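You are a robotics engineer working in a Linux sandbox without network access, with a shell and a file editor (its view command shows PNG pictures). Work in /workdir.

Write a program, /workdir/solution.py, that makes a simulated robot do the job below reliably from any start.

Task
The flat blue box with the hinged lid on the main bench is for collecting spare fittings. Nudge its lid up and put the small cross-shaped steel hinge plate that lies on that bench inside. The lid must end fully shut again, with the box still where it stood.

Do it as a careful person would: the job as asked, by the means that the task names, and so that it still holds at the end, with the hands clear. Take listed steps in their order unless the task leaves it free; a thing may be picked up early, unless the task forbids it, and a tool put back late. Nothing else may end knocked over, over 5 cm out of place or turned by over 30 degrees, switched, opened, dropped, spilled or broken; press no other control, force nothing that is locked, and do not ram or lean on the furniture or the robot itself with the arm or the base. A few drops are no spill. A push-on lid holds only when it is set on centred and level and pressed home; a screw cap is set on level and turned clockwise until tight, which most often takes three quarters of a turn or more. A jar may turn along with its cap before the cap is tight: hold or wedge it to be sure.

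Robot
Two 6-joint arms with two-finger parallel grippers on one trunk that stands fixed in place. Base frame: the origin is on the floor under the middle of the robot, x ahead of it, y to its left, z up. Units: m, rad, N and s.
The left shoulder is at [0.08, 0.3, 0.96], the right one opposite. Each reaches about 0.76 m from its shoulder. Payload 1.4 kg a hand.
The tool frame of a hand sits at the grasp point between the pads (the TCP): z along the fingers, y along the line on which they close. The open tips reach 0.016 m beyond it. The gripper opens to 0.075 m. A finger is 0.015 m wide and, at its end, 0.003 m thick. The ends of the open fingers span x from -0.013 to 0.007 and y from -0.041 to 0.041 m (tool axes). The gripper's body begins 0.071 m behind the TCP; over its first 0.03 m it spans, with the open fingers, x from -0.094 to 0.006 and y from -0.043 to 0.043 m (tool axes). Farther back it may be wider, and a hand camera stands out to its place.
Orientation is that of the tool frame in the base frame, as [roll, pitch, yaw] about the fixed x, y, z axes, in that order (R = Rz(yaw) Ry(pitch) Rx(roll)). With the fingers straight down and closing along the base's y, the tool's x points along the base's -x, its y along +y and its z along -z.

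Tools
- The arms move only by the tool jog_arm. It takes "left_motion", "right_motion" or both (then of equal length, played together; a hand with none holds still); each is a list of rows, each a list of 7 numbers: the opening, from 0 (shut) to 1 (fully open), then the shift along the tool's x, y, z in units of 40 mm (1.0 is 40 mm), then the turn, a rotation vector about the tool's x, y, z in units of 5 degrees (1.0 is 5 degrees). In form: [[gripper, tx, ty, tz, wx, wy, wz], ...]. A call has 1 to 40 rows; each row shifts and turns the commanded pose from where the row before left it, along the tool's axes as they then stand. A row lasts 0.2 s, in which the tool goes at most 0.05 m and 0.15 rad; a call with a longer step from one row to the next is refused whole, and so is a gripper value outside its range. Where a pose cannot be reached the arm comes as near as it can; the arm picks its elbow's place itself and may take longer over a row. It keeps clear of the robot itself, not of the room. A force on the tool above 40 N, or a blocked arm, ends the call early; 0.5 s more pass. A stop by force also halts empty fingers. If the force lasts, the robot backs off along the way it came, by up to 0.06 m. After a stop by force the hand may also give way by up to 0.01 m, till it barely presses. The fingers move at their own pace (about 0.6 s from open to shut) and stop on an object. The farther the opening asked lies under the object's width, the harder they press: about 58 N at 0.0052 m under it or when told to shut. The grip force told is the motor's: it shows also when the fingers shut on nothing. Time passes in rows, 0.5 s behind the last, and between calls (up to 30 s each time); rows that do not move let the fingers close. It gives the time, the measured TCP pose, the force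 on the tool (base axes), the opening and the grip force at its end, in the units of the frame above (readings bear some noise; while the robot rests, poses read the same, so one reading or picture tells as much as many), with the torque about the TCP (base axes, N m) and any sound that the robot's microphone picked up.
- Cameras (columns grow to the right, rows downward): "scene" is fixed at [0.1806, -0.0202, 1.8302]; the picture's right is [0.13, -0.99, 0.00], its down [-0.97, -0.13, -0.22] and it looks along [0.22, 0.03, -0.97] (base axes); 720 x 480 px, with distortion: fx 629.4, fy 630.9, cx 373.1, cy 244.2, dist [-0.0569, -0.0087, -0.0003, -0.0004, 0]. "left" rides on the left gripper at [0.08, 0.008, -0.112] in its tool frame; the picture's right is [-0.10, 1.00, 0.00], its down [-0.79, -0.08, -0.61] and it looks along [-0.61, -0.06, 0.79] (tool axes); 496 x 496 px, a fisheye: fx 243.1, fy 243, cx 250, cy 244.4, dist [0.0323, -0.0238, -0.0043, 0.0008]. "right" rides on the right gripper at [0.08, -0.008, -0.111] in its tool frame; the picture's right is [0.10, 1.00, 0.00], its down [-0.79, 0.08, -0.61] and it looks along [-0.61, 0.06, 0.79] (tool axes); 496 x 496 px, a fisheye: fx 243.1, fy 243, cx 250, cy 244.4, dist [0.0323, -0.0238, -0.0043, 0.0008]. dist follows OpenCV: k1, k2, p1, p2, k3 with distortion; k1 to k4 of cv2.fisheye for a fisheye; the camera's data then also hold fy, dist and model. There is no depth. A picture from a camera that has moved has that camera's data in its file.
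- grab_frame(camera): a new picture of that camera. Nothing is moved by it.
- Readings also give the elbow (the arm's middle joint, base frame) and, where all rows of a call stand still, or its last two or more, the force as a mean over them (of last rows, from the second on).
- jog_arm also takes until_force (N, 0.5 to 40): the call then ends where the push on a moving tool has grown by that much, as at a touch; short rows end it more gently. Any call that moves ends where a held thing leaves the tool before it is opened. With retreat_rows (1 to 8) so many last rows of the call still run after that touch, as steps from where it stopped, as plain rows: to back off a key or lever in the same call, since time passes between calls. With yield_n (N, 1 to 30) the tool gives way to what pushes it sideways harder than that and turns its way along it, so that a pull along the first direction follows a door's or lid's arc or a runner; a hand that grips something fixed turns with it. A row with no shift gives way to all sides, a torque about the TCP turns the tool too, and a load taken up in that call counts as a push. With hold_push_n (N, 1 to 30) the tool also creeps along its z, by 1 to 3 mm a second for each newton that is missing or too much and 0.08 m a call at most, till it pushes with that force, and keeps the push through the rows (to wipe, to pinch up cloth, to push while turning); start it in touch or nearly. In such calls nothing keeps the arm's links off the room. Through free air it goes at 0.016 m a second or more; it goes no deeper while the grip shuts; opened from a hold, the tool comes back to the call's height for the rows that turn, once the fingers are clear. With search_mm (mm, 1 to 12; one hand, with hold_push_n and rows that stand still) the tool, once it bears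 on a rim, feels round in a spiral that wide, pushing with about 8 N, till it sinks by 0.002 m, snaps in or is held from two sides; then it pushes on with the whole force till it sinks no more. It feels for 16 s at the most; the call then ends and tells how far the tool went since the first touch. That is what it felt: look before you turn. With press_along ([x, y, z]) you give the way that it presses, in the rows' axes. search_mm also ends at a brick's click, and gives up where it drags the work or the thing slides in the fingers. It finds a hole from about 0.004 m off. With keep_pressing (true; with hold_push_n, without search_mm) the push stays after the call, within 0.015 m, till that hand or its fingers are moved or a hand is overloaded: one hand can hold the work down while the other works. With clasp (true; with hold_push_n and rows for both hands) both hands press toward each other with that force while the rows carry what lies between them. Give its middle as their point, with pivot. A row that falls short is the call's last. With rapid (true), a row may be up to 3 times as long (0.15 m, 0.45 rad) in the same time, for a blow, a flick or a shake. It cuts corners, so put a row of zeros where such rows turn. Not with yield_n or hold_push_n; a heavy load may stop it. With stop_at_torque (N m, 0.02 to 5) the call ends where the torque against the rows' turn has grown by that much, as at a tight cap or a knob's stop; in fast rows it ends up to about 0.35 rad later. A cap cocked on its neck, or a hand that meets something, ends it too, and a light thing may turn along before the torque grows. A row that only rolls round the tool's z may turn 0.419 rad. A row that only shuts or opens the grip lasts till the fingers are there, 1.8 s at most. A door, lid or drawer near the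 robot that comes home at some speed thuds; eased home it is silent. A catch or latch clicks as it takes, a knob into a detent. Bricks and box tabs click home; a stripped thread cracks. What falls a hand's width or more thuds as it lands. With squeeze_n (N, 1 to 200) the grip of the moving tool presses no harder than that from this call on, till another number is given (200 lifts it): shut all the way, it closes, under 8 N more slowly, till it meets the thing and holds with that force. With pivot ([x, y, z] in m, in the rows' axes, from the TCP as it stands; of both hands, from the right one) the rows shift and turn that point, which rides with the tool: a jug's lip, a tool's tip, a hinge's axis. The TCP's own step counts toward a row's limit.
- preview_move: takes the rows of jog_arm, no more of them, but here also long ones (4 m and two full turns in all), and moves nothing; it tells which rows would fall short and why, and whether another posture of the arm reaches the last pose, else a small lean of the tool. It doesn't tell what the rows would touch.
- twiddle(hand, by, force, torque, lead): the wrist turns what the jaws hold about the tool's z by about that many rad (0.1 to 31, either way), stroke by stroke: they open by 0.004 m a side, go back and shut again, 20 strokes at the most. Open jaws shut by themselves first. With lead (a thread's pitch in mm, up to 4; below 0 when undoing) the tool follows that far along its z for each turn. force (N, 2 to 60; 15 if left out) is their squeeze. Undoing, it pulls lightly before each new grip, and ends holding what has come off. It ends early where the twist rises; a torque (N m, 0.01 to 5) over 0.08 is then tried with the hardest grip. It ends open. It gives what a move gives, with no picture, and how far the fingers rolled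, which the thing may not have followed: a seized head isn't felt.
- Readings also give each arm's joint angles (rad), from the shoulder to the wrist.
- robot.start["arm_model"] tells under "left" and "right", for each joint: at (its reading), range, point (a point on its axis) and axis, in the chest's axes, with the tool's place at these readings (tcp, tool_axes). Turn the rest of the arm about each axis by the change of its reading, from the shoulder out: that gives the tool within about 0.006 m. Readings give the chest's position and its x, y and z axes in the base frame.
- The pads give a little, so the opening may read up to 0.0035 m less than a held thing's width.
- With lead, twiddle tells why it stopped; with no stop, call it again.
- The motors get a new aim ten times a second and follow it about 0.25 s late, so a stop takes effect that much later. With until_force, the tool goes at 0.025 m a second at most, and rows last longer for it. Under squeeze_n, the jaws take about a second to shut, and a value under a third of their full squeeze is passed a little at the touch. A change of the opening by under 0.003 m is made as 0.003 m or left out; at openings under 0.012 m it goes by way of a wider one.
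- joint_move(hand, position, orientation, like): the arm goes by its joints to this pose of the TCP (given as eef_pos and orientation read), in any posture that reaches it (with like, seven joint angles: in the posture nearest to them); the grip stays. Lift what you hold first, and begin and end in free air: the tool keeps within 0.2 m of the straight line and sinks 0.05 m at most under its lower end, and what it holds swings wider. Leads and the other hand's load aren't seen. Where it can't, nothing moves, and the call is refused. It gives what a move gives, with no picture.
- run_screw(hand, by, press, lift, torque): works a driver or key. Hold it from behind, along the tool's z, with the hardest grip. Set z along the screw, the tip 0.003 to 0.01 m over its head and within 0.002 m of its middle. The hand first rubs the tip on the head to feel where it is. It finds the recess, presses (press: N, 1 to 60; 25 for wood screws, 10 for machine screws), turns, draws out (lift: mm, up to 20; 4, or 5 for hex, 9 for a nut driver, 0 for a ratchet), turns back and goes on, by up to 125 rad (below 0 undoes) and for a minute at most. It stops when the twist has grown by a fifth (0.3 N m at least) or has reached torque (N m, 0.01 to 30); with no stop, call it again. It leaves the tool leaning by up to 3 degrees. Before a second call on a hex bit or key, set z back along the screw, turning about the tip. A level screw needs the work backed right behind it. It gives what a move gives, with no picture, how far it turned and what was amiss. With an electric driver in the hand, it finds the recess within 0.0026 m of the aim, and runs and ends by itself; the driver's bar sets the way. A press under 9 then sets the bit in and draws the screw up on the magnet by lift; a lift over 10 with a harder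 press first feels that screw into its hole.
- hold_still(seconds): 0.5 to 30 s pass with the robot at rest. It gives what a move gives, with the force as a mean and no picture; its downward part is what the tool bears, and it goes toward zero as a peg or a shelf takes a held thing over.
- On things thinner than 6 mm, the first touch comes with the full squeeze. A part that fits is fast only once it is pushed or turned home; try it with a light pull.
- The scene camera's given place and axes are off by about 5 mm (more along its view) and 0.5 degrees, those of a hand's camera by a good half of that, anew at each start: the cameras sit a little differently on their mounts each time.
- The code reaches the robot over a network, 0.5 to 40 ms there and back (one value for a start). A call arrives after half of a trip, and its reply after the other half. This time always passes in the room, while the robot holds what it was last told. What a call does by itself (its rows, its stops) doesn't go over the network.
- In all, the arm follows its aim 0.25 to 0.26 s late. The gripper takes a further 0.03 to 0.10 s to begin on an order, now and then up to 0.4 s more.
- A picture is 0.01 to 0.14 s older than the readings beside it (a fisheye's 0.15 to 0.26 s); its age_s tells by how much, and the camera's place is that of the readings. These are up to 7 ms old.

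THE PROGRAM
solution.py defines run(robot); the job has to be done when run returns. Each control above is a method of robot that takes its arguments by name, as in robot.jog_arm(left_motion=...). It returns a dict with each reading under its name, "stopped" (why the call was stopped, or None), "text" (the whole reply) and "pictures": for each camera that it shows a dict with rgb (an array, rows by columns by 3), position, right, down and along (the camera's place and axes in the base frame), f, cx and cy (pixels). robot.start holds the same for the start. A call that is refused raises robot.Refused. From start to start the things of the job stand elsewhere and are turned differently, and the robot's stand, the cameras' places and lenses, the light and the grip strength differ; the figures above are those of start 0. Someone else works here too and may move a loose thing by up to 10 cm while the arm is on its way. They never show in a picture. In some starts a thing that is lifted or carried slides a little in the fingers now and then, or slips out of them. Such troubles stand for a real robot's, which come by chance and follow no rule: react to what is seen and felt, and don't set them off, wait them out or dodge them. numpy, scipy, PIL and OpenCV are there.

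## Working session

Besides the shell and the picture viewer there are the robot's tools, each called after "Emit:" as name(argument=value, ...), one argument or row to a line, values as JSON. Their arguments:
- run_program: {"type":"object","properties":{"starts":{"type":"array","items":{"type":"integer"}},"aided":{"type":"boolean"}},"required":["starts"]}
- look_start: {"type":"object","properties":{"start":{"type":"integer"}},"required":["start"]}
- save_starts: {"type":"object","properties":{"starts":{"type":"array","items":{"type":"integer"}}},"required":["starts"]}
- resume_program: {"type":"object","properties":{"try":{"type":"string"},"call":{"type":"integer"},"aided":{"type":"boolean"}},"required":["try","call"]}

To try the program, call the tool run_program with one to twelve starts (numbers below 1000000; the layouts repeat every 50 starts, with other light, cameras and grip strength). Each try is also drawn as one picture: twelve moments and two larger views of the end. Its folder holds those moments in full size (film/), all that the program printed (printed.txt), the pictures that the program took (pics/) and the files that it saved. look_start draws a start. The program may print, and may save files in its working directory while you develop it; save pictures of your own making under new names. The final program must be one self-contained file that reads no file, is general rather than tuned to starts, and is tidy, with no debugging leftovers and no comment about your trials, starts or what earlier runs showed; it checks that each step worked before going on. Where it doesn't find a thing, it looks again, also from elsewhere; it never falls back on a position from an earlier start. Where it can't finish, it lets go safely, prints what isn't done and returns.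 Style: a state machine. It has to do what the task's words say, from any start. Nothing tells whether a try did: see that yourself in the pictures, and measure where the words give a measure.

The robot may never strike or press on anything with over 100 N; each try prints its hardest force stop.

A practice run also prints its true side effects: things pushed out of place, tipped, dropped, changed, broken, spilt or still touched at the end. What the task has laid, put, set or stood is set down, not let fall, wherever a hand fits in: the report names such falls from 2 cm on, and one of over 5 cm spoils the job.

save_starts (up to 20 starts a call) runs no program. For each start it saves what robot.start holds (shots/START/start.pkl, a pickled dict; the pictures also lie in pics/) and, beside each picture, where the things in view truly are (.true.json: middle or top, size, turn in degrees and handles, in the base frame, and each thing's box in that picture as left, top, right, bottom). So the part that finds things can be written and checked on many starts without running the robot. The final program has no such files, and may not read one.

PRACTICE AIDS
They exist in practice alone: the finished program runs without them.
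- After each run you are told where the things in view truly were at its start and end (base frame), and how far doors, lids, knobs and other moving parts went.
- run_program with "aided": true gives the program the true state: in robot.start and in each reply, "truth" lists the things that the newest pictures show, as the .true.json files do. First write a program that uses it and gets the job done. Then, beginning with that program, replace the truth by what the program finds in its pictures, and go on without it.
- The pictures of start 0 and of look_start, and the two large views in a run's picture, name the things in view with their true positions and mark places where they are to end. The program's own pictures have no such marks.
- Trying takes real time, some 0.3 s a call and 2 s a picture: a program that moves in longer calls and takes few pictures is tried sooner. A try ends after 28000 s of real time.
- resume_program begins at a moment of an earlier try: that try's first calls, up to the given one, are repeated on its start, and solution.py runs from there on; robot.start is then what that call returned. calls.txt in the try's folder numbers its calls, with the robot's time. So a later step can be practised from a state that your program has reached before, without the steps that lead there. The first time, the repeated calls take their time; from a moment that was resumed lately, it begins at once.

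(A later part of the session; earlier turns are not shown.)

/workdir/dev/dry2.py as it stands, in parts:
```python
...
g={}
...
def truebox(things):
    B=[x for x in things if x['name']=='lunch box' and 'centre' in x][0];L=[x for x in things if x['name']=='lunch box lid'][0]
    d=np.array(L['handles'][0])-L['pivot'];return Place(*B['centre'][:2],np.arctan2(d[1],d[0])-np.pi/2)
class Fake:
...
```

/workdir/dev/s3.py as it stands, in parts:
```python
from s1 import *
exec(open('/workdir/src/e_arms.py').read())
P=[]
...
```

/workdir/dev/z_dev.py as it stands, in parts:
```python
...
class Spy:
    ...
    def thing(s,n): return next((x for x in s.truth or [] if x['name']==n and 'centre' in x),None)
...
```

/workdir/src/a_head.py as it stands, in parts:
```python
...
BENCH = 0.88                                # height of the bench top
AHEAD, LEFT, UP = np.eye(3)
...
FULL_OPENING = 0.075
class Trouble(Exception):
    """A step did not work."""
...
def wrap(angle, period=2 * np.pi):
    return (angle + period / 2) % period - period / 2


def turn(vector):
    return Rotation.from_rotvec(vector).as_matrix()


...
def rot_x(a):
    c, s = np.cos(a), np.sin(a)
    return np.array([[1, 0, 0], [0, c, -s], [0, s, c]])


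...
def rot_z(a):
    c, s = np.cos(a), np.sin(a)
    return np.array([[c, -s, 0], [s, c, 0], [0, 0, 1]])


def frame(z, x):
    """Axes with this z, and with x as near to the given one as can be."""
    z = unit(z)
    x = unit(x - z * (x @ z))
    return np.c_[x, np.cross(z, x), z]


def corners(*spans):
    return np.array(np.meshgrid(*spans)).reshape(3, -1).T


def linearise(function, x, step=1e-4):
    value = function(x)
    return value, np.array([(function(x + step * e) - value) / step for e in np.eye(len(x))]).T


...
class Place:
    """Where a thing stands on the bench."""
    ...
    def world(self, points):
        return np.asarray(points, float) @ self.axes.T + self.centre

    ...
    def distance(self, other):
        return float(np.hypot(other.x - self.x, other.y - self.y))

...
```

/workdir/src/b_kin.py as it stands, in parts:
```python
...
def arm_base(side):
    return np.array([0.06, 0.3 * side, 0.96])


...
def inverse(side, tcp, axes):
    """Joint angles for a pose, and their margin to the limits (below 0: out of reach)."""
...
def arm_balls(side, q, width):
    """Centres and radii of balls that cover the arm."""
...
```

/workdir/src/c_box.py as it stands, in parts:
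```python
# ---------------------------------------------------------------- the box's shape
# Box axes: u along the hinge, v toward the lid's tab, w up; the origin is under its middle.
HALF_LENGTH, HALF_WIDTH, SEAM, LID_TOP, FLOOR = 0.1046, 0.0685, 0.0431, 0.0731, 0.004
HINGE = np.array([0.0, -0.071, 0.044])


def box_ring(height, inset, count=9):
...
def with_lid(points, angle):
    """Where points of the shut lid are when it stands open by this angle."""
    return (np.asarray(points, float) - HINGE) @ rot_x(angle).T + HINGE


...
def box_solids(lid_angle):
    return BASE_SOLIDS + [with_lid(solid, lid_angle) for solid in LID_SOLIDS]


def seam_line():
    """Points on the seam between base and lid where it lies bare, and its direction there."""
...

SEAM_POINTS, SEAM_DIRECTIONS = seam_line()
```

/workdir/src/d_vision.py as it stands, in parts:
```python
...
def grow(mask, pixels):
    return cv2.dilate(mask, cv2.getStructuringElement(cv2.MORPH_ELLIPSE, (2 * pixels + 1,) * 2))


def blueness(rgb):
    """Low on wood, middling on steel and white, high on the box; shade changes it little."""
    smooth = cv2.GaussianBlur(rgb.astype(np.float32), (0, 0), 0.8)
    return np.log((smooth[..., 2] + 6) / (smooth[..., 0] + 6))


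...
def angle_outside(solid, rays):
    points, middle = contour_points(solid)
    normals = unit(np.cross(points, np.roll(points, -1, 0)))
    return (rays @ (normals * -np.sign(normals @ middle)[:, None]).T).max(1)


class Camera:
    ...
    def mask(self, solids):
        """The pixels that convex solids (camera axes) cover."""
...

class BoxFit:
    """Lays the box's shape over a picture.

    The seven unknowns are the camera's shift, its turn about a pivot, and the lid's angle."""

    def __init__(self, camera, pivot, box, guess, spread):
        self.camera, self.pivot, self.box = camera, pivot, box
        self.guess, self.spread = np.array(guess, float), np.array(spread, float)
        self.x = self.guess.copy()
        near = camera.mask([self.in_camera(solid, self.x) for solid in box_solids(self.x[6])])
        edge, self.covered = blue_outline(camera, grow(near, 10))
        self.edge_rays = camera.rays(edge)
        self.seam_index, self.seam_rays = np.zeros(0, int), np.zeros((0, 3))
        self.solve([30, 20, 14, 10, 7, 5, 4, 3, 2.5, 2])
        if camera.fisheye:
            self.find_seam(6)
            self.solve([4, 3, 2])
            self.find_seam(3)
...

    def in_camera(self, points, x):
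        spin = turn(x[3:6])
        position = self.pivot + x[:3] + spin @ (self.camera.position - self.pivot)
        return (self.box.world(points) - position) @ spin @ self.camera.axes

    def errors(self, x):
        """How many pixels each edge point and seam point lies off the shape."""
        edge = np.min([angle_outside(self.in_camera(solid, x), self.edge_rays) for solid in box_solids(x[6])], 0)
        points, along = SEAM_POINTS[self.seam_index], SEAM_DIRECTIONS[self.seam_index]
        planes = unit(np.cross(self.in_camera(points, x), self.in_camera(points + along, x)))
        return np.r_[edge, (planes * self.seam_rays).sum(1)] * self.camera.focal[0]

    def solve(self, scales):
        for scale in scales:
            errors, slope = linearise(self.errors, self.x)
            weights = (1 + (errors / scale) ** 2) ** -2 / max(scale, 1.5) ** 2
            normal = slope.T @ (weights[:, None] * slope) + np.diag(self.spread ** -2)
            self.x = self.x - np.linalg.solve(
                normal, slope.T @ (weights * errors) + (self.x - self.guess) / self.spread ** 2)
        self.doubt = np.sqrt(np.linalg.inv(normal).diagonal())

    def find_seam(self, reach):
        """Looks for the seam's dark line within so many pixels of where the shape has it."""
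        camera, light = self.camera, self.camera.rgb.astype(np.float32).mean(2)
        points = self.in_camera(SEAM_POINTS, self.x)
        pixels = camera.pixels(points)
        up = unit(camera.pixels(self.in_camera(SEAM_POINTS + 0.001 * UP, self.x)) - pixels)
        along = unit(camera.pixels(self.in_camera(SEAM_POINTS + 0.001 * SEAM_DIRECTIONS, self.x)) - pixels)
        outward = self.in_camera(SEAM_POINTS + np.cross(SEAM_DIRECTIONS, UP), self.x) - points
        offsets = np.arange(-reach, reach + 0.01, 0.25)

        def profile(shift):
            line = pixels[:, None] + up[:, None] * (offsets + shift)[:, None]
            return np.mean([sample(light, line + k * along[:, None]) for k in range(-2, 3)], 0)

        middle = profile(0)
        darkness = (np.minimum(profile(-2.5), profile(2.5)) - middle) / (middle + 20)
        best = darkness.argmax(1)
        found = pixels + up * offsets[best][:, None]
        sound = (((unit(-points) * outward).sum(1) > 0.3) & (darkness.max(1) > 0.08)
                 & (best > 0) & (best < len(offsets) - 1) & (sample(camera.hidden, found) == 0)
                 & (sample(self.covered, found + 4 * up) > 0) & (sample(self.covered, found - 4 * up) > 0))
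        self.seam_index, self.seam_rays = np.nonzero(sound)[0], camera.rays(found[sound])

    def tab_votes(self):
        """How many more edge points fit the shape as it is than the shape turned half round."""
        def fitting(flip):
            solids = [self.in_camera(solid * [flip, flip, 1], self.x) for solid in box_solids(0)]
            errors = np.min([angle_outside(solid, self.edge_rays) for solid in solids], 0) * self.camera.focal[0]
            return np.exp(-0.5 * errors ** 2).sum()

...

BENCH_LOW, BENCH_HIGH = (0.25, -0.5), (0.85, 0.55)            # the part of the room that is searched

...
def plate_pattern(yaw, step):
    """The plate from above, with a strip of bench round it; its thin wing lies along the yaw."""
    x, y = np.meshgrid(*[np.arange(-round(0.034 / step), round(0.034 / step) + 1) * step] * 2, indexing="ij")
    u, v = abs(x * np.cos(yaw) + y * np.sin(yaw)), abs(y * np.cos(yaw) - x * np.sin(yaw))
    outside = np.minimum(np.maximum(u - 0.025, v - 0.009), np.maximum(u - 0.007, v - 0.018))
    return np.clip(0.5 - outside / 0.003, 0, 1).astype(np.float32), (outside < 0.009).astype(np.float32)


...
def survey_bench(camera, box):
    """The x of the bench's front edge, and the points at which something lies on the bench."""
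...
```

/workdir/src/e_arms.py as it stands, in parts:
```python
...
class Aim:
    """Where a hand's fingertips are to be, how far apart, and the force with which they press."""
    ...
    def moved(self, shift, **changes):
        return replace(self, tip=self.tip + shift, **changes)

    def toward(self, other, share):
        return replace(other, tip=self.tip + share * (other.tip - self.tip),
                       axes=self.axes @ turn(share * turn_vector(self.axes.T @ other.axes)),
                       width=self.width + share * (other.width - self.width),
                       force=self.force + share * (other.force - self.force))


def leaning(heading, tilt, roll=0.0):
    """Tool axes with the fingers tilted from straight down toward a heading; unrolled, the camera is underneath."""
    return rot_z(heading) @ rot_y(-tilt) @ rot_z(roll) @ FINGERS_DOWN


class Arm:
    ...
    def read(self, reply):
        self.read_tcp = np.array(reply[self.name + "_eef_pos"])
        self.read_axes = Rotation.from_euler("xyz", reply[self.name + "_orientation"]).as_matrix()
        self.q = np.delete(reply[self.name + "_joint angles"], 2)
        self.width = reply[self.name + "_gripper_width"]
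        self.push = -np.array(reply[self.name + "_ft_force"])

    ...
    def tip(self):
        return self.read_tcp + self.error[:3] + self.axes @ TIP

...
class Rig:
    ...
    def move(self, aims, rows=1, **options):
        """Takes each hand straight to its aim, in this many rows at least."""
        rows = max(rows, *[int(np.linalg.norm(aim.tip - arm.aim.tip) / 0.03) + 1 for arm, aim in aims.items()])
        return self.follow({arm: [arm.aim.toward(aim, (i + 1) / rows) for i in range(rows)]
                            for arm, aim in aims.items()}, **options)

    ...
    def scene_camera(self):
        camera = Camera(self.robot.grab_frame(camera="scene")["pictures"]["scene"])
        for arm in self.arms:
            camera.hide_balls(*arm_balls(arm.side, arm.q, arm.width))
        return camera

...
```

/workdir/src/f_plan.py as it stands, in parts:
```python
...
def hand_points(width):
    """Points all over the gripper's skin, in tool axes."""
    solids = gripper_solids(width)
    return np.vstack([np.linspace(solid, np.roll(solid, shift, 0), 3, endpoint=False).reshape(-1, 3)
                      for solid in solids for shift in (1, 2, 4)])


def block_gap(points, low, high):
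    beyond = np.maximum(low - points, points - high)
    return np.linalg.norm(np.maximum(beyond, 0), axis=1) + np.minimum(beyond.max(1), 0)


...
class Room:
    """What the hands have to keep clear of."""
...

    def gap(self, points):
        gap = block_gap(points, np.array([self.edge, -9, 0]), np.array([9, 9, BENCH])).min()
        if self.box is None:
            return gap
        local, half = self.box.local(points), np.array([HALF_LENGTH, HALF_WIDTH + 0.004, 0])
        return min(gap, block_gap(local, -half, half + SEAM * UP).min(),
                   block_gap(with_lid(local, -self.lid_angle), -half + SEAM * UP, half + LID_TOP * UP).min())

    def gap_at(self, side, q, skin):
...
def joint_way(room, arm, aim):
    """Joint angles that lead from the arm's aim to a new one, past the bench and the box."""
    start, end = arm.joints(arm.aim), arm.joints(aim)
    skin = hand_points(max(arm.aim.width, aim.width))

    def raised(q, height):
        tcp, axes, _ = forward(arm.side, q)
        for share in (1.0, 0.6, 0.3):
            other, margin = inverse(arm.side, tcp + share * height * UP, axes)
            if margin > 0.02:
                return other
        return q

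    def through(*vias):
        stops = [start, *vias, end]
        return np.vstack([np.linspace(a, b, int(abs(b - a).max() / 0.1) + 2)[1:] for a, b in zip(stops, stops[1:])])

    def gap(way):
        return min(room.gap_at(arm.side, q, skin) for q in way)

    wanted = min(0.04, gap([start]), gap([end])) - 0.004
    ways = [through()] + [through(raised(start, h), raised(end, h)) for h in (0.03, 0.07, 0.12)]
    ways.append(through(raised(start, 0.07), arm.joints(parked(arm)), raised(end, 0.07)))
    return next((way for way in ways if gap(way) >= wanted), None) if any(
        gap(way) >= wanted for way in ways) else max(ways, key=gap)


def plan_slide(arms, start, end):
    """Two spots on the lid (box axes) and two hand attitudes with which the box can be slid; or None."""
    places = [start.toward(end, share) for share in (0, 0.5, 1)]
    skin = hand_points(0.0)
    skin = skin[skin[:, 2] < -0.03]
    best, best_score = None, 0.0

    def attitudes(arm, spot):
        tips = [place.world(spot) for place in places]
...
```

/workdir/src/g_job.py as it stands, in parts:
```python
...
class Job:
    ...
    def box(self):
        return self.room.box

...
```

```bash
cd /workdir/src
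python - <<'E'
s=open('c_box.py').read()
s=s.replace("# ---------------------------------------------------------------- the box's shape","# ---------------------------------------------------------------- the shapes of box and plate")
s=s.replace("HINGE = np.array([0.0, -0.071, 0.044])\n","HINGE = np.array([0.0, -0.071, 0.044])\nAJAR, WIDE_OPEN = np.radians([2.6, 105.0])      # the lid resting on its catch, and on its stop\n")
s=s.replace("SEAM_POINTS, SEAM_DIRECTIONS = seam_line()\n","""SEAM_POINTS, SEAM_DIRECTIONS = seam_line()

# The plate is a thin wing along its x, crossed by a thick bar.
WING, BAR = np.array([0.025, 0.009, 0.002]), np.array([0.007, 0.018, 0.009])       # half sizes and heights
PLATE_SOLIDS = [corners([-x, x], [-y, y], [0, z]) for x, y, z in (WING, BAR)]
""")
open('c_box.py','w').write(s)

s=open('d_vision.py').read()
s=s.replace('''class BoxFit:
    """Lays the box's shape over a picture.

    The seven unknowns are the camera's shift, its turn about a pivot, and the lid's angle."""

    def __init__(self, camera, pivot, box, guess, spread):
        self.camera, self.pivot, self.box = camera, pivot, box
        self.guess, self.spread = np.array(guess, float), np.array(spread, float)
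        self.x = self.guess.copy()
''','''class Fit:
    """Lays the shape of a thing over a picture, by shifting the camera and turning it about a pivot."""

    def __init__(self, camera, pivot, thing, guess, spread):
        self.camera, self.pivot, self.thing = camera, pivot, thing
        self.guess, self.spread = np.array(guess, float), np.array(spread, float)
        self.x = self.guess.copy()

    def in_camera(self, points, x):
        spin = turn(x[3:6])
        position = self.pivot + x[:3] + spin @ (self.camera.position - self.pivot)
        return (self.thing.world(points) - position) @ spin @ self.camera.axes

    def outside(self, solids, rays, x):
        """By how many pixels the rays pass outside the solids."""
        return np.min([angle_outside(self.in_camera(solid, x), rays) for solid in solids], 0) * self.camera.focal[0]

    def improve(self, errors, slope, weights):
        normal = slope.T @ (weights[:, None] * slope) + np.diag(self.spread ** -2)
        self.x = self.x - np.linalg.solve(
            normal, slope.T @ (weights * errors) + (self.x - self.guess) / self.spread ** 2)
        self.doubt = np.sqrt(np.linalg.inv(normal).diagonal())

    def place(self):
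        """Where the thing stands if the camera is where it is said to be."""
        centre = self.pivot + turn(self.x[3:6]).T @ (self.thing.centre - self.pivot - self.x[:3])
        return Place(centre[0], centre[1], wrap(self.thing.yaw - self.x[5]))


class BoxFit(Fit):
    """Fits the box's outline and seam. The lid's angle is a seventh unknown."""

    def __init__(self, camera, pivot, box, guess, spread):
        super().__init__(camera, pivot, box, guess, spread)
''')
a=s.index("    def in_camera(self, points, x):",s.index("class BoxFit"));b=s.index("    def errors(self, x):")
s=s[:a]+s[b:]
s=s.replace('''        edge = np.min([angle_outside(self.in_camera(solid, x), self.edge_rays) for solid in box_solids(x[6])], 0)
''','')
s=s.replace("        return np.r_[edge, (planes * self.seam_rays).sum(1)] * self.camera.focal[0]","        return np.r_[self.outside(box_solids(x[6]), self.edge_rays, x),\n                     (planes * self.seam_rays).sum(1) * self.camera.focal[0]]")
a=s.index("            weights = (1 + (errors / scale)");b=s.index("    def find_seam")
s=s[:a]+"            self.improve(errors, slope, (1 + (errors / scale) ** 2) ** -2 / max(scale, 1.5) ** 2)\n\n"+s[b:]
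a=s.index("        def fitting(flip):");b=s.index("BENCH_LOW, BENCH_HIGH =")
s=s[:a]+'''        errors = [self.outside([solid * [flip, flip, 1] for solid in box_solids(0)], self.edge_rays, self.x)
                  for flip in (1, -1)]
        return np.subtract(*np.exp(-0.5 * np.square(errors)).sum(1))


class PlateFit(Fit):
    """Fits the plate as a patch that is less yellow than the bench round it."""

    def __init__(self, camera, pivot, plate, guess, spread):
        super().__init__(camera, pivot, plate, guess, spread)
        blue, lit = blueness(camera.rgb), camera.rgb.mean(2) > 40
        self.match = 0.0
        for blur in (5, 3, 2, 1.5, 1, 1):
            near = grow(camera.mask([self.in_camera(solid, self.x) for solid in PLATE_SOLIDS]), int(6 + 2 * blur))
            rows, columns = np.nonzero((near > 0) & (camera.hidden == 0) & lit)
            if len(rows) < 400:
                return
            rays, seen = camera.rays(np.c_[columns, rows][::3]), blue[rows, columns][::3]
            seen = np.clip(seen, *np.percentile(seen, [10, 85]))
            seen = (seen - seen.mean()) / (seen.std() + 1e-6)

            def errors(x):
                cover = np.tanh(-self.outside(PLATE_SOLIDS, rays, x) / (1.5 * blur))
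                return (cover - cover.mean()) / (cover.std() + 1e-6) - seen

            for _ in range(2):
                misfit, slope = linearise(errors, self.x)
                self.improve(misfit, slope, 0.5 / (1 + misfit ** 2))
        self.match = 1 - np.mean(errors(self.x) ** 2) / 2


'''+s[b:]
s=s.replace("np.maximum(u - 0.025, v - 0.009), np.maximum(u - 0.007, v - 0.018))","np.maximum(u - WING[0], v - WING[1]), np.maximum(u - BAR[0], v - BAR[1]))")
open('d_vision.py','w').write(s)

s=open('e_arms.py').read()
s=s.replace("np.linalg.norm(aim.tip - arm.aim.tip) / 0.03) + 1","np.linalg.norm(aim.tip - arm.aim.tip) / 0.012) + 1")
open('e_arms.py','w').write(s)

s=open('f_plan.py').read()
s=s.replace('''    def gap(self, points):
        gap = block_gap(points, np.array([self.edge, -9, 0]), np.array([9, 9, BENCH])).min()
        if self.box is None:
            return gap
        local, half = self.box.local(points), np.array([HALF_LENGTH, HALF_WIDTH + 0.004, 0])
        return min(gap, block_gap(local, -half, half + SEAM * UP).min(),
                   block_gap(with_lid(local, -self.lid_angle), -half + SEAM * UP, half + LID_TOP * UP).min())
''','''    def box_gap(self, points):
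        local, half = self.box.local(points), np.array([HALF_LENGTH, HALF_WIDTH + 0.004, 0])
        base = block_gap(local, -half, half + SEAM * UP)
        hollow = -block_gap(local, [-0.091, -0.055, -1], [0.091, 0.055, 1])
        lid = block_gap(with_lid(local, -self.lid_angle), -half + SEAM * UP, half + LID_TOP * UP)
        return min(np.maximum(base, hollow).min(), lid.min())

    def gap(self, points):
        bench = block_gap(points, [self.edge, -9, 0], [9, 9, BENCH]).min()
        return min(bench, self.box_gap(points)) if self.box else bench
''')
s=s.replace('''    return next((way for way in ways if gap(way) >= wanted), None) if any(
        gap(way) >= wanted for way in ways) else max(ways, key=gap)
''','''    return max(ways, key=lambda way: min(gap(way), wanted))
''')
a=s.index("def plan_slide")
s=s[:a]+'''def plan_bearing(arms, places, spot_pairs, steep=0.2):
    """Picks a pair of spots on the lid (box axes) and the hands' attitudes to bear on them at all these places.

    Gives a score (1 is ample room and reach, 0 is none) and for each arm its spot and axes."""
    skin = hand_points(0.0)
    skin = skin[skin[:, 2] < -0.03]
    best_score, best = 0.0, None

    def attitudes(arm, spot):
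        tips = [place.world(spot) for place in places]
        reach = np.mean(tips, 0) - arm_base(arm.side)
        found = []
        for heading in np.arctan2(reach[1], reach[0]) - arm.side * np.radians([0, 20, 40]):
            for tilt in np.radians([15, 22, 30, 40, 50, 58]):
                aims = [Aim(tip, leaning(heading, tilt)) for tip in tips]
                poses = [inverse(arm.side, aim.tcp, aim.axes) for aim in aims]
                score = min(min(margin for _, margin in poses) / 0.25, 1.0) - steep * tilt
                if score > 0 and all(Room(box=place).gap(skin @ aim.axes.T + aim.tcp) > 0.012
                                     for place, aim in zip(places, aims)):
                    found.append((score, aims[0].axes, [arm_balls(arm.side, q, 0.0) for q, _ in poses]))
        return sorted(found, key=lambda option: -option[0])[:8]

    for spots in spot_pairs:
        lefts, rights = (attitudes(arm, spot) for arm, spot in zip(arms, spots))
        for left in lefts:
            for right in rights:
                room = (min(map(clearance, left[2], right[2])) - 0.012) / 0.04
                score = min(left[0], right[0], room) * (0.45 + 3 * np.linalg.norm(spots[0] - spots[1]))
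                if score > best_score:
                    best_score, best = score, dict(zip(arms, zip(spots, (left[1], right[1]))))
    return best_score, best


def plan_slide(arms, start, end):
    """How far toward the end the box can be slid in one go, and how the hands bear on it for that."""
    plans = []
    for share in (1.0, 0.7, 0.4):
        places = [start.toward(end, share * k) for k in (0, 0.5, 1)]
        ways = [rot_z(angle) @ AHEAD for angle in np.radians(np.arange(0, 360, 15))]
        ways = [way / max(abs(way[0]) / 0.078, abs(way[1]) / 0.044) for way in ways
                if min((place.axes @ way)[1] for place in places) > 0.5]
        score, bearing = plan_bearing(arms, places, [(way + LID_TOP * UP, LID_TOP * UP - way) for way in ways])
        plans.append((score, places[-1], bearing))
        if score > 0.35:
            break
    score, end, bearing = max(plans, key=lambda plan: plan[0])
    if not bearing:
        raise Trouble("the box can't be reached with both hands")
    return end, bearing


def outward(box, arm):
    """The normal of the short wall on this arm's side, with the tab facing the robot."""
    return arm.side * box.axes[:, 0]


def side_aim(box, arm, beyond, v, w, tilt, swing, width, stand_off=0.0):
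    """Puts the corner of the lower fingertip at (v, w), so far beyond the arm's short wall.

    The fingers tilt toward the wall and swing toward the hinge; the upper finger stands off the wall."""
    out, back = outward(box, arm), -box.axes[:, 1]
    tilt, swing, stand_off = np.radians([tilt, swing, stand_off])
    axes = frame(np.cos(tilt) * (back * np.sin(swing) - UP * np.cos(swing)) - out * np.sin(tilt), -out)
    upper = np.sign(axes[:, 1] @ back)
    axes = turn(np.cross(upper * axes[:, 1], out) * stand_off) @ axes
    contact = np.array([0.005, -upper * (width / 2 + 0.0015), 0])
    corner = box.world([0, v, w]) + out * (HALF_LENGTH + beyond)
    return Aim(corner - axes @ contact, axes, width, contact=contact)


def fork_aim(box, arm, degrees, beyond=-0.018):
    """The open hand as a fork on the lid's side edge, its lower finger this far round the hinge."""
    radius, swing = (np.interp(degrees, [15, 90], ends) for ends in ([0.102, 0.072], [40, 33]))
    _, v, w = HINGE + rot_x(np.radians(degrees)) @ [0, radius, 0]
    return side_aim(box, arm, beyond, v, w, 50, swing, FULL_OPENING)


@dataclass(frozen=True)
class Grasp:
    """A way to take the plate by its bar."""
    arm: Arm
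    plate: Place
    quarters: int           # even: by the bar's ends; odd: by its sides, standing on the wing
    tilt: float

    @property
    def span(self):
        return 2 * (BAR[0] if self.quarters % 2 else BAR[1])

    @property
    def aim(self):
        height = 0.006 * abs(np.sin(self.tilt)) + WING[2] * (self.quarters % 2)
        return Aim(self.plate.centre + height * UP, leaning(self.plate.yaw + self.quarters * np.pi / 2, self.tilt),
                   self.span + 0.022)

    @property
    def held(self):
        """The held plate's corners, in tool axes from the tip."""
        return (self.plate.world(np.vstack(PLATE_SOLIDS)) - self.aim.tip) @ self.aim.axes

    def putting(self, point, axes):
        """The aim at which the held plate touches down on this point."""
        return Aim(point - (self.held @ axes.T)[:, 2].min() * UP, axes)


def room_for(room, arm, aims):
    """1 where the arm has ample reach and room at all these aims, 0 or less where it has none."""
    score = 1.0
    for aim in aims:
        q, margin = inverse(arm.side, aim.tcp, aim.axes)
        if margin < 0.04:
            return 0.0
        skin = hand_points(aim.width)
        points = skin @ aim.axes.T + aim.tcp
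        score = min(score, margin / 0.25, room.box_gap(points) / 0.02,
                    (points[skin[:, 2] < -0.04, 2].min() - BENCH) / 0.02)
    return score


def plan_grasps(room, arms, plate):
    """The best grasp of each kind, with scores, the best first."""
    found = []
    for arm in arms:
        for quarters in range(4):
            grasps = [Grasp(arm, plate, quarters, tilt) for tilt in np.radians(np.arange(-20, 46, 4))]
            scores = [room_for(room, arm, [grasp.aim, grasp.aim.moved(0.04 * UP)]) for grasp in grasps]
            found.append(max(((score * (1 - 0.6 * abs(grasp.tilt - 0.15) - 0.05 * (quarters % 2)), grasp)
                              for score, grasp in zip(scores, grasps)), key=lambda option: option[0]))
    return sorted((option for option in found if option[0] > 0.1), key=lambda option: -option[0])


def plan_put(room, grasp, points):
    """The aim at which the held plate is best set down on one of these points, or None."""
    arm, options = grasp.arm, []
    for point in points:
        reach = point - arm_base(arm.side)
        for swing in np.radians(np.arange(-100, 101, 20)):
            for tilt in np.radians(np.arange(-10, 41, 5)):
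                aim = grasp.putting(point, leaning(np.arctan2(reach[1], reach[0]) + swing, tilt))
                if abs(tilt - grasp.tilt) < 0.55:
                    score = room_for(room, arm, [replace(aim, width=grasp.span + 0.012), aim.moved(0.06 * UP)])
                    options.append((score * (1 - abs(tilt - grasp.tilt) - 0.05 * abs(swing)), aim))
    score, aim = max(options, key=lambda option: option[0])
    return aim if score > 0.1 else None


'''
open('f_plan.py','w').write(s)
E
cd /workdir; cat > dev/g11.py <<'E'
from dry2 import *
import dry2
rng=np.random.default_rng(0)
for n in range(50):
    f=Fake(n);j=Job(f);box=truebox(f.T);P=[x for x in f.T if x['name']=='hinge plate'][0];plate=Place(*P['centre'][:2],np.radians(P['yaw']))
    cam=j.rig.scene_camera();edge=round(survey_bench(cam,box)[0]*20)/20
    spot=Place(max(edge+.08,.48),0,np.pi/2);t=time.time()
    A=plan_grasps(Room(edge,box,0),j.rig.arms,plate);B=plan_grasps(Room(edge,spot,WIDE_OPEN),j.rig.arms,plate)
    sh=lambda L:' '.join('%s%d/%.0f:%.2f'%(g.arm.name[0],g.quarters%2,np.degrees(g.tilt),s) for s,g in L[:2])
    put=B and plan_put(Room(edge,spot,WIDE_OPEN),B[0][1],[spot.world([u,.008,FLOOR]) for u in(-.03,0,.03)])
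    print(n,'plate',P['centre'][:2],'dspot %.2f'%plate.distance(spot),'| home',sh(A),'| open',sh(B),'| put',put and '%.0f'%np.degrees(np.arccos(-put.axes[2,2])),'%.1f'%(time.time()-t))
E
cd dev; python g11.py
```

```text
0 plate [0.419, 0.068] dspot 0.09 | home l0/8:0.99 l1/12:0.91 | open  | put [] 0.1
1 plate [0.478, 0.19] dspot 0.20 | home l0/8:0.98 l1/12:0.91 | open l0/8:0.98 l1/12:0.91 | put 30 0.2
2 plate [0.631, 0.097] dspot 0.18 | home l1/44:0.24 | open  | put [] 0.0
3 plate [0.645, 0.182] dspot 0.25 | home l0/40:0.67 | open l0/40:0.67 | put 25 0.2
4 plate [0.432, 0.174] dspot 0.18 | home l0/8:0.99 l1/8:0.94 | open l1/8:0.94 l0/16:0.92 | put 20 0.3
5 plate [0.554, 0.226] dspot 0.24 | home l0/20:0.88 l1/28:0.75 | open l0/20:0.88 l1/28:0.75 | put 20 0.2
6 plate [0.534, 0.243] dspot 0.25 | home l0/16:0.92 l1/16:0.85 | open l0/16:0.92 l1/16:0.85 | put 20 0.3
7 plate [0.597, 0.305] dspot 0.31 | home l1/28:0.75 l0/44:0.13 | open l1/28:0.75 l0/44:0.13 | put 25 0.2
8 plate [0.44, 0.119] dspot 0.13 | home l0/8:0.99 l1/12:0.91 | open  | put [] 0.1
9 plate [0.594, 0.16] dspot 0.17 | home l1/28:0.75 | open l1/44:0.48 | put 30 0.1
10 plate [0.587, 0.249] dspot 0.27 | home l1/24:0.79 | open l1/24:0.79 | put 25 0.2
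11 plate [0.472, 0.109] dspot 0.11 | home l1/20:0.83 l0/28:0.80 | open l0/16:0.42 r0/40:0.20 | put 20 0.3
12 plate [0.424, 0.138] dspot 0.15 | home l0/8:0.99 l0/4:0.95 | open l0/0:0.91 l0/40:0.67 | put 20 0.3
13 plate [0.504, 0.07] dspot 0.07 | home l0/20:0.88 | open  | put [] 0.1
14 plate [0.443, 0.096] dspot 0.10 | home l0/8:0.99 r1/28:0.75 | open  | put [] 0.1
15 plate [0.591, -0.007] dspot 0.11 | home l1/44:0.48 r1/44:0.39 | open  | put [] 0.0
16 plate [0.485, 0.206] dspot 0.21 | home l0/12:0.96 l1/8:0.93 | open l0/12:0.96 l1/8:0.93 | put 30 0.2
17 plate [0.662, 0.085] dspot 0.20 | home  | open  | put [] 0.0
18 plate [0.568, 0.132] dspot 0.16 | home l1/28:0.75 | open l1/44:0.25 | put 40 0.2
19 plate [0.506, 0.206] dspot 0.21 | home l0/12:0.96 l1/16:0.87 | open l0/12:0.96 l1/16:0.87 | put 20 0.2
20 plate [0.462, 0.393] dspot 0.39 | home l0/8:0.99 l1/8:0.94 | open l0/8:0.99 l1/8:0.94 | put 20 0.3
21 plate [0.507, 0.12] dspot 0.12 | home l1/32:0.70 l1/-20:0.65 | open l1/-4:0.34 l1/44:0.27 | put 20 0.2
22 plate [0.598, 0.165] dspot 0.18 | home l0/32:0.75 | open l0/28:0.29 | put 25 0.1
23 plate [0.598, 0.279] dspot 0.30 | home l1/28:0.75 | open l1/28:0.75 | put 20 0.2
24 plate [0.466, 0.292] dspot 0.29 | home l0/8:0.99 l1/8:0.94 | open l0/8:0.99 l1/8:0.94 | put 20 0.3
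25 plate [0.502, 0.056] dspot 0.06 | home l0/20:0.88 l1/28:0.75 | open l1/36:0.26 r1/36:0.26 | put 30 0.3
26 plate [0.504, 0.151] dspot 0.15 | home l1/12:0.90 l0/28:0.80 | open l0/28:0.80 l0/-16:0.74 | put 25 0.2
27 plate [0.633, 0.252] dspot 0.29 | home l1/36:0.66 | open l1/36:0.66 | put 30 0.2
28 plate [0.532, 0.026] dspot 0.06 | home l0/32:0.75 r1/32:0.49 | open  | put [] 0.1
29 plate [0.491, 0.208] dspot 0.21 | home l0/12:0.96 l1/12:0.91 | open l0/12:0.96 l1/12:0.91 | put 20 0.3
30 plate [0.637, 0.011] dspot 0.11 | home  | open  | put [] 0.0
31 plate [0.447, 0.07] dspot 0.08 | home l0/12:0.96 l1/20:0.83 | open  | put [] 0.1
32 plate [0.436, 0.27] dspot 0.27 | home l0/8:0.99 l1/8:0.94 | open l0/8:0.99 l1/8:0.94 | put 20 0.3
33 plate [0.601, 0.394] dspot 0.40 | home l0/28:0.80 | open l0/28:0.80 | put 25 0.1
34 plate [0.512, 0.073] dspot 0.08 | home l1/28:0.75 r0/36:0.71 | open  | put [] 0.1
35 plate [0.567, 0.191] dspot 0.19 | home l0/28:0.80 l1/28:0.75 | open l0/24:0.79 l1/28:0.75 | put 25 0.2
36 plate [0.43, 0.224] dspot 0.23 | home l0/8:0.99 l1/8:0.94 | open l0/8:0.99 l1/8:0.94 | put 20 0.3
37 plate [0.534, 0.107] dspot 0.12 | home l1/20:0.83 l0/40:0.65 | open  | put [] 0.1
38 plate [0.505, 0.274] dspot 0.28 | home l0/16:0.92 l1/12:0.91 | open l0/16:0.92 l1/12:0.91 | put 20 0.3
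39 plate [0.551, 0.277] dspot 0.28 | home l0/16:0.92 | open l0/16:0.92 | put 30 0.2
40 plate [0.537, 0.193] dspot 0.20 | home l1/16:0.87 | open l1/16:0.87 | put 20 0.2
41 plate [0.52, 0.132] dspot 0.14 | home l0/24:0.84 l1/20:0.83 | open l1/44:0.26 | put 40 0.2
42 plate [0.506, 0.138] dspot 0.14 | home l1/16:0.87 l0/-20:0.44 | open l1/44:0.25 | put 40 0.3
43 plate [0.466, 0.178] dspot 0.18 | home l0/12:0.96 l1/8:0.94 | open l0/12:0.96 l1/8:0.94 | put 20 0.3
44 plate [0.627, 0.294] dspot 0.33 | home l1/36:0.66 | open l1/36:0.66 | put 30 0.2
45 plate [0.474, -0.08] dspot 0.08 | home l0/36:0.71 r1/12:0.40 | open  | put [] 0.1
46 plate [0.436, 0.164] dspot 0.17 | home l0/8:0.99 l1/8:0.94 | open l1/16:0.87 l0/4:0.69 | put 20 0.3
47 plate [0.537, 0.166] dspot 0.18 | home l0/36:0.14 | open l0/36:0.71 | put 25 0.2
48 plate [0.545, 0.022] dspot 0.07 | home l1/32:0.56 r1/40:0.52 | open  | put [] 0.0
49 plate [0.481, 0.031] dspot 0.03 | home l0/20:0.88 r0/28:0.80 | open l0/20:0.60 l1/24:0.58 | put 20 0.3
```

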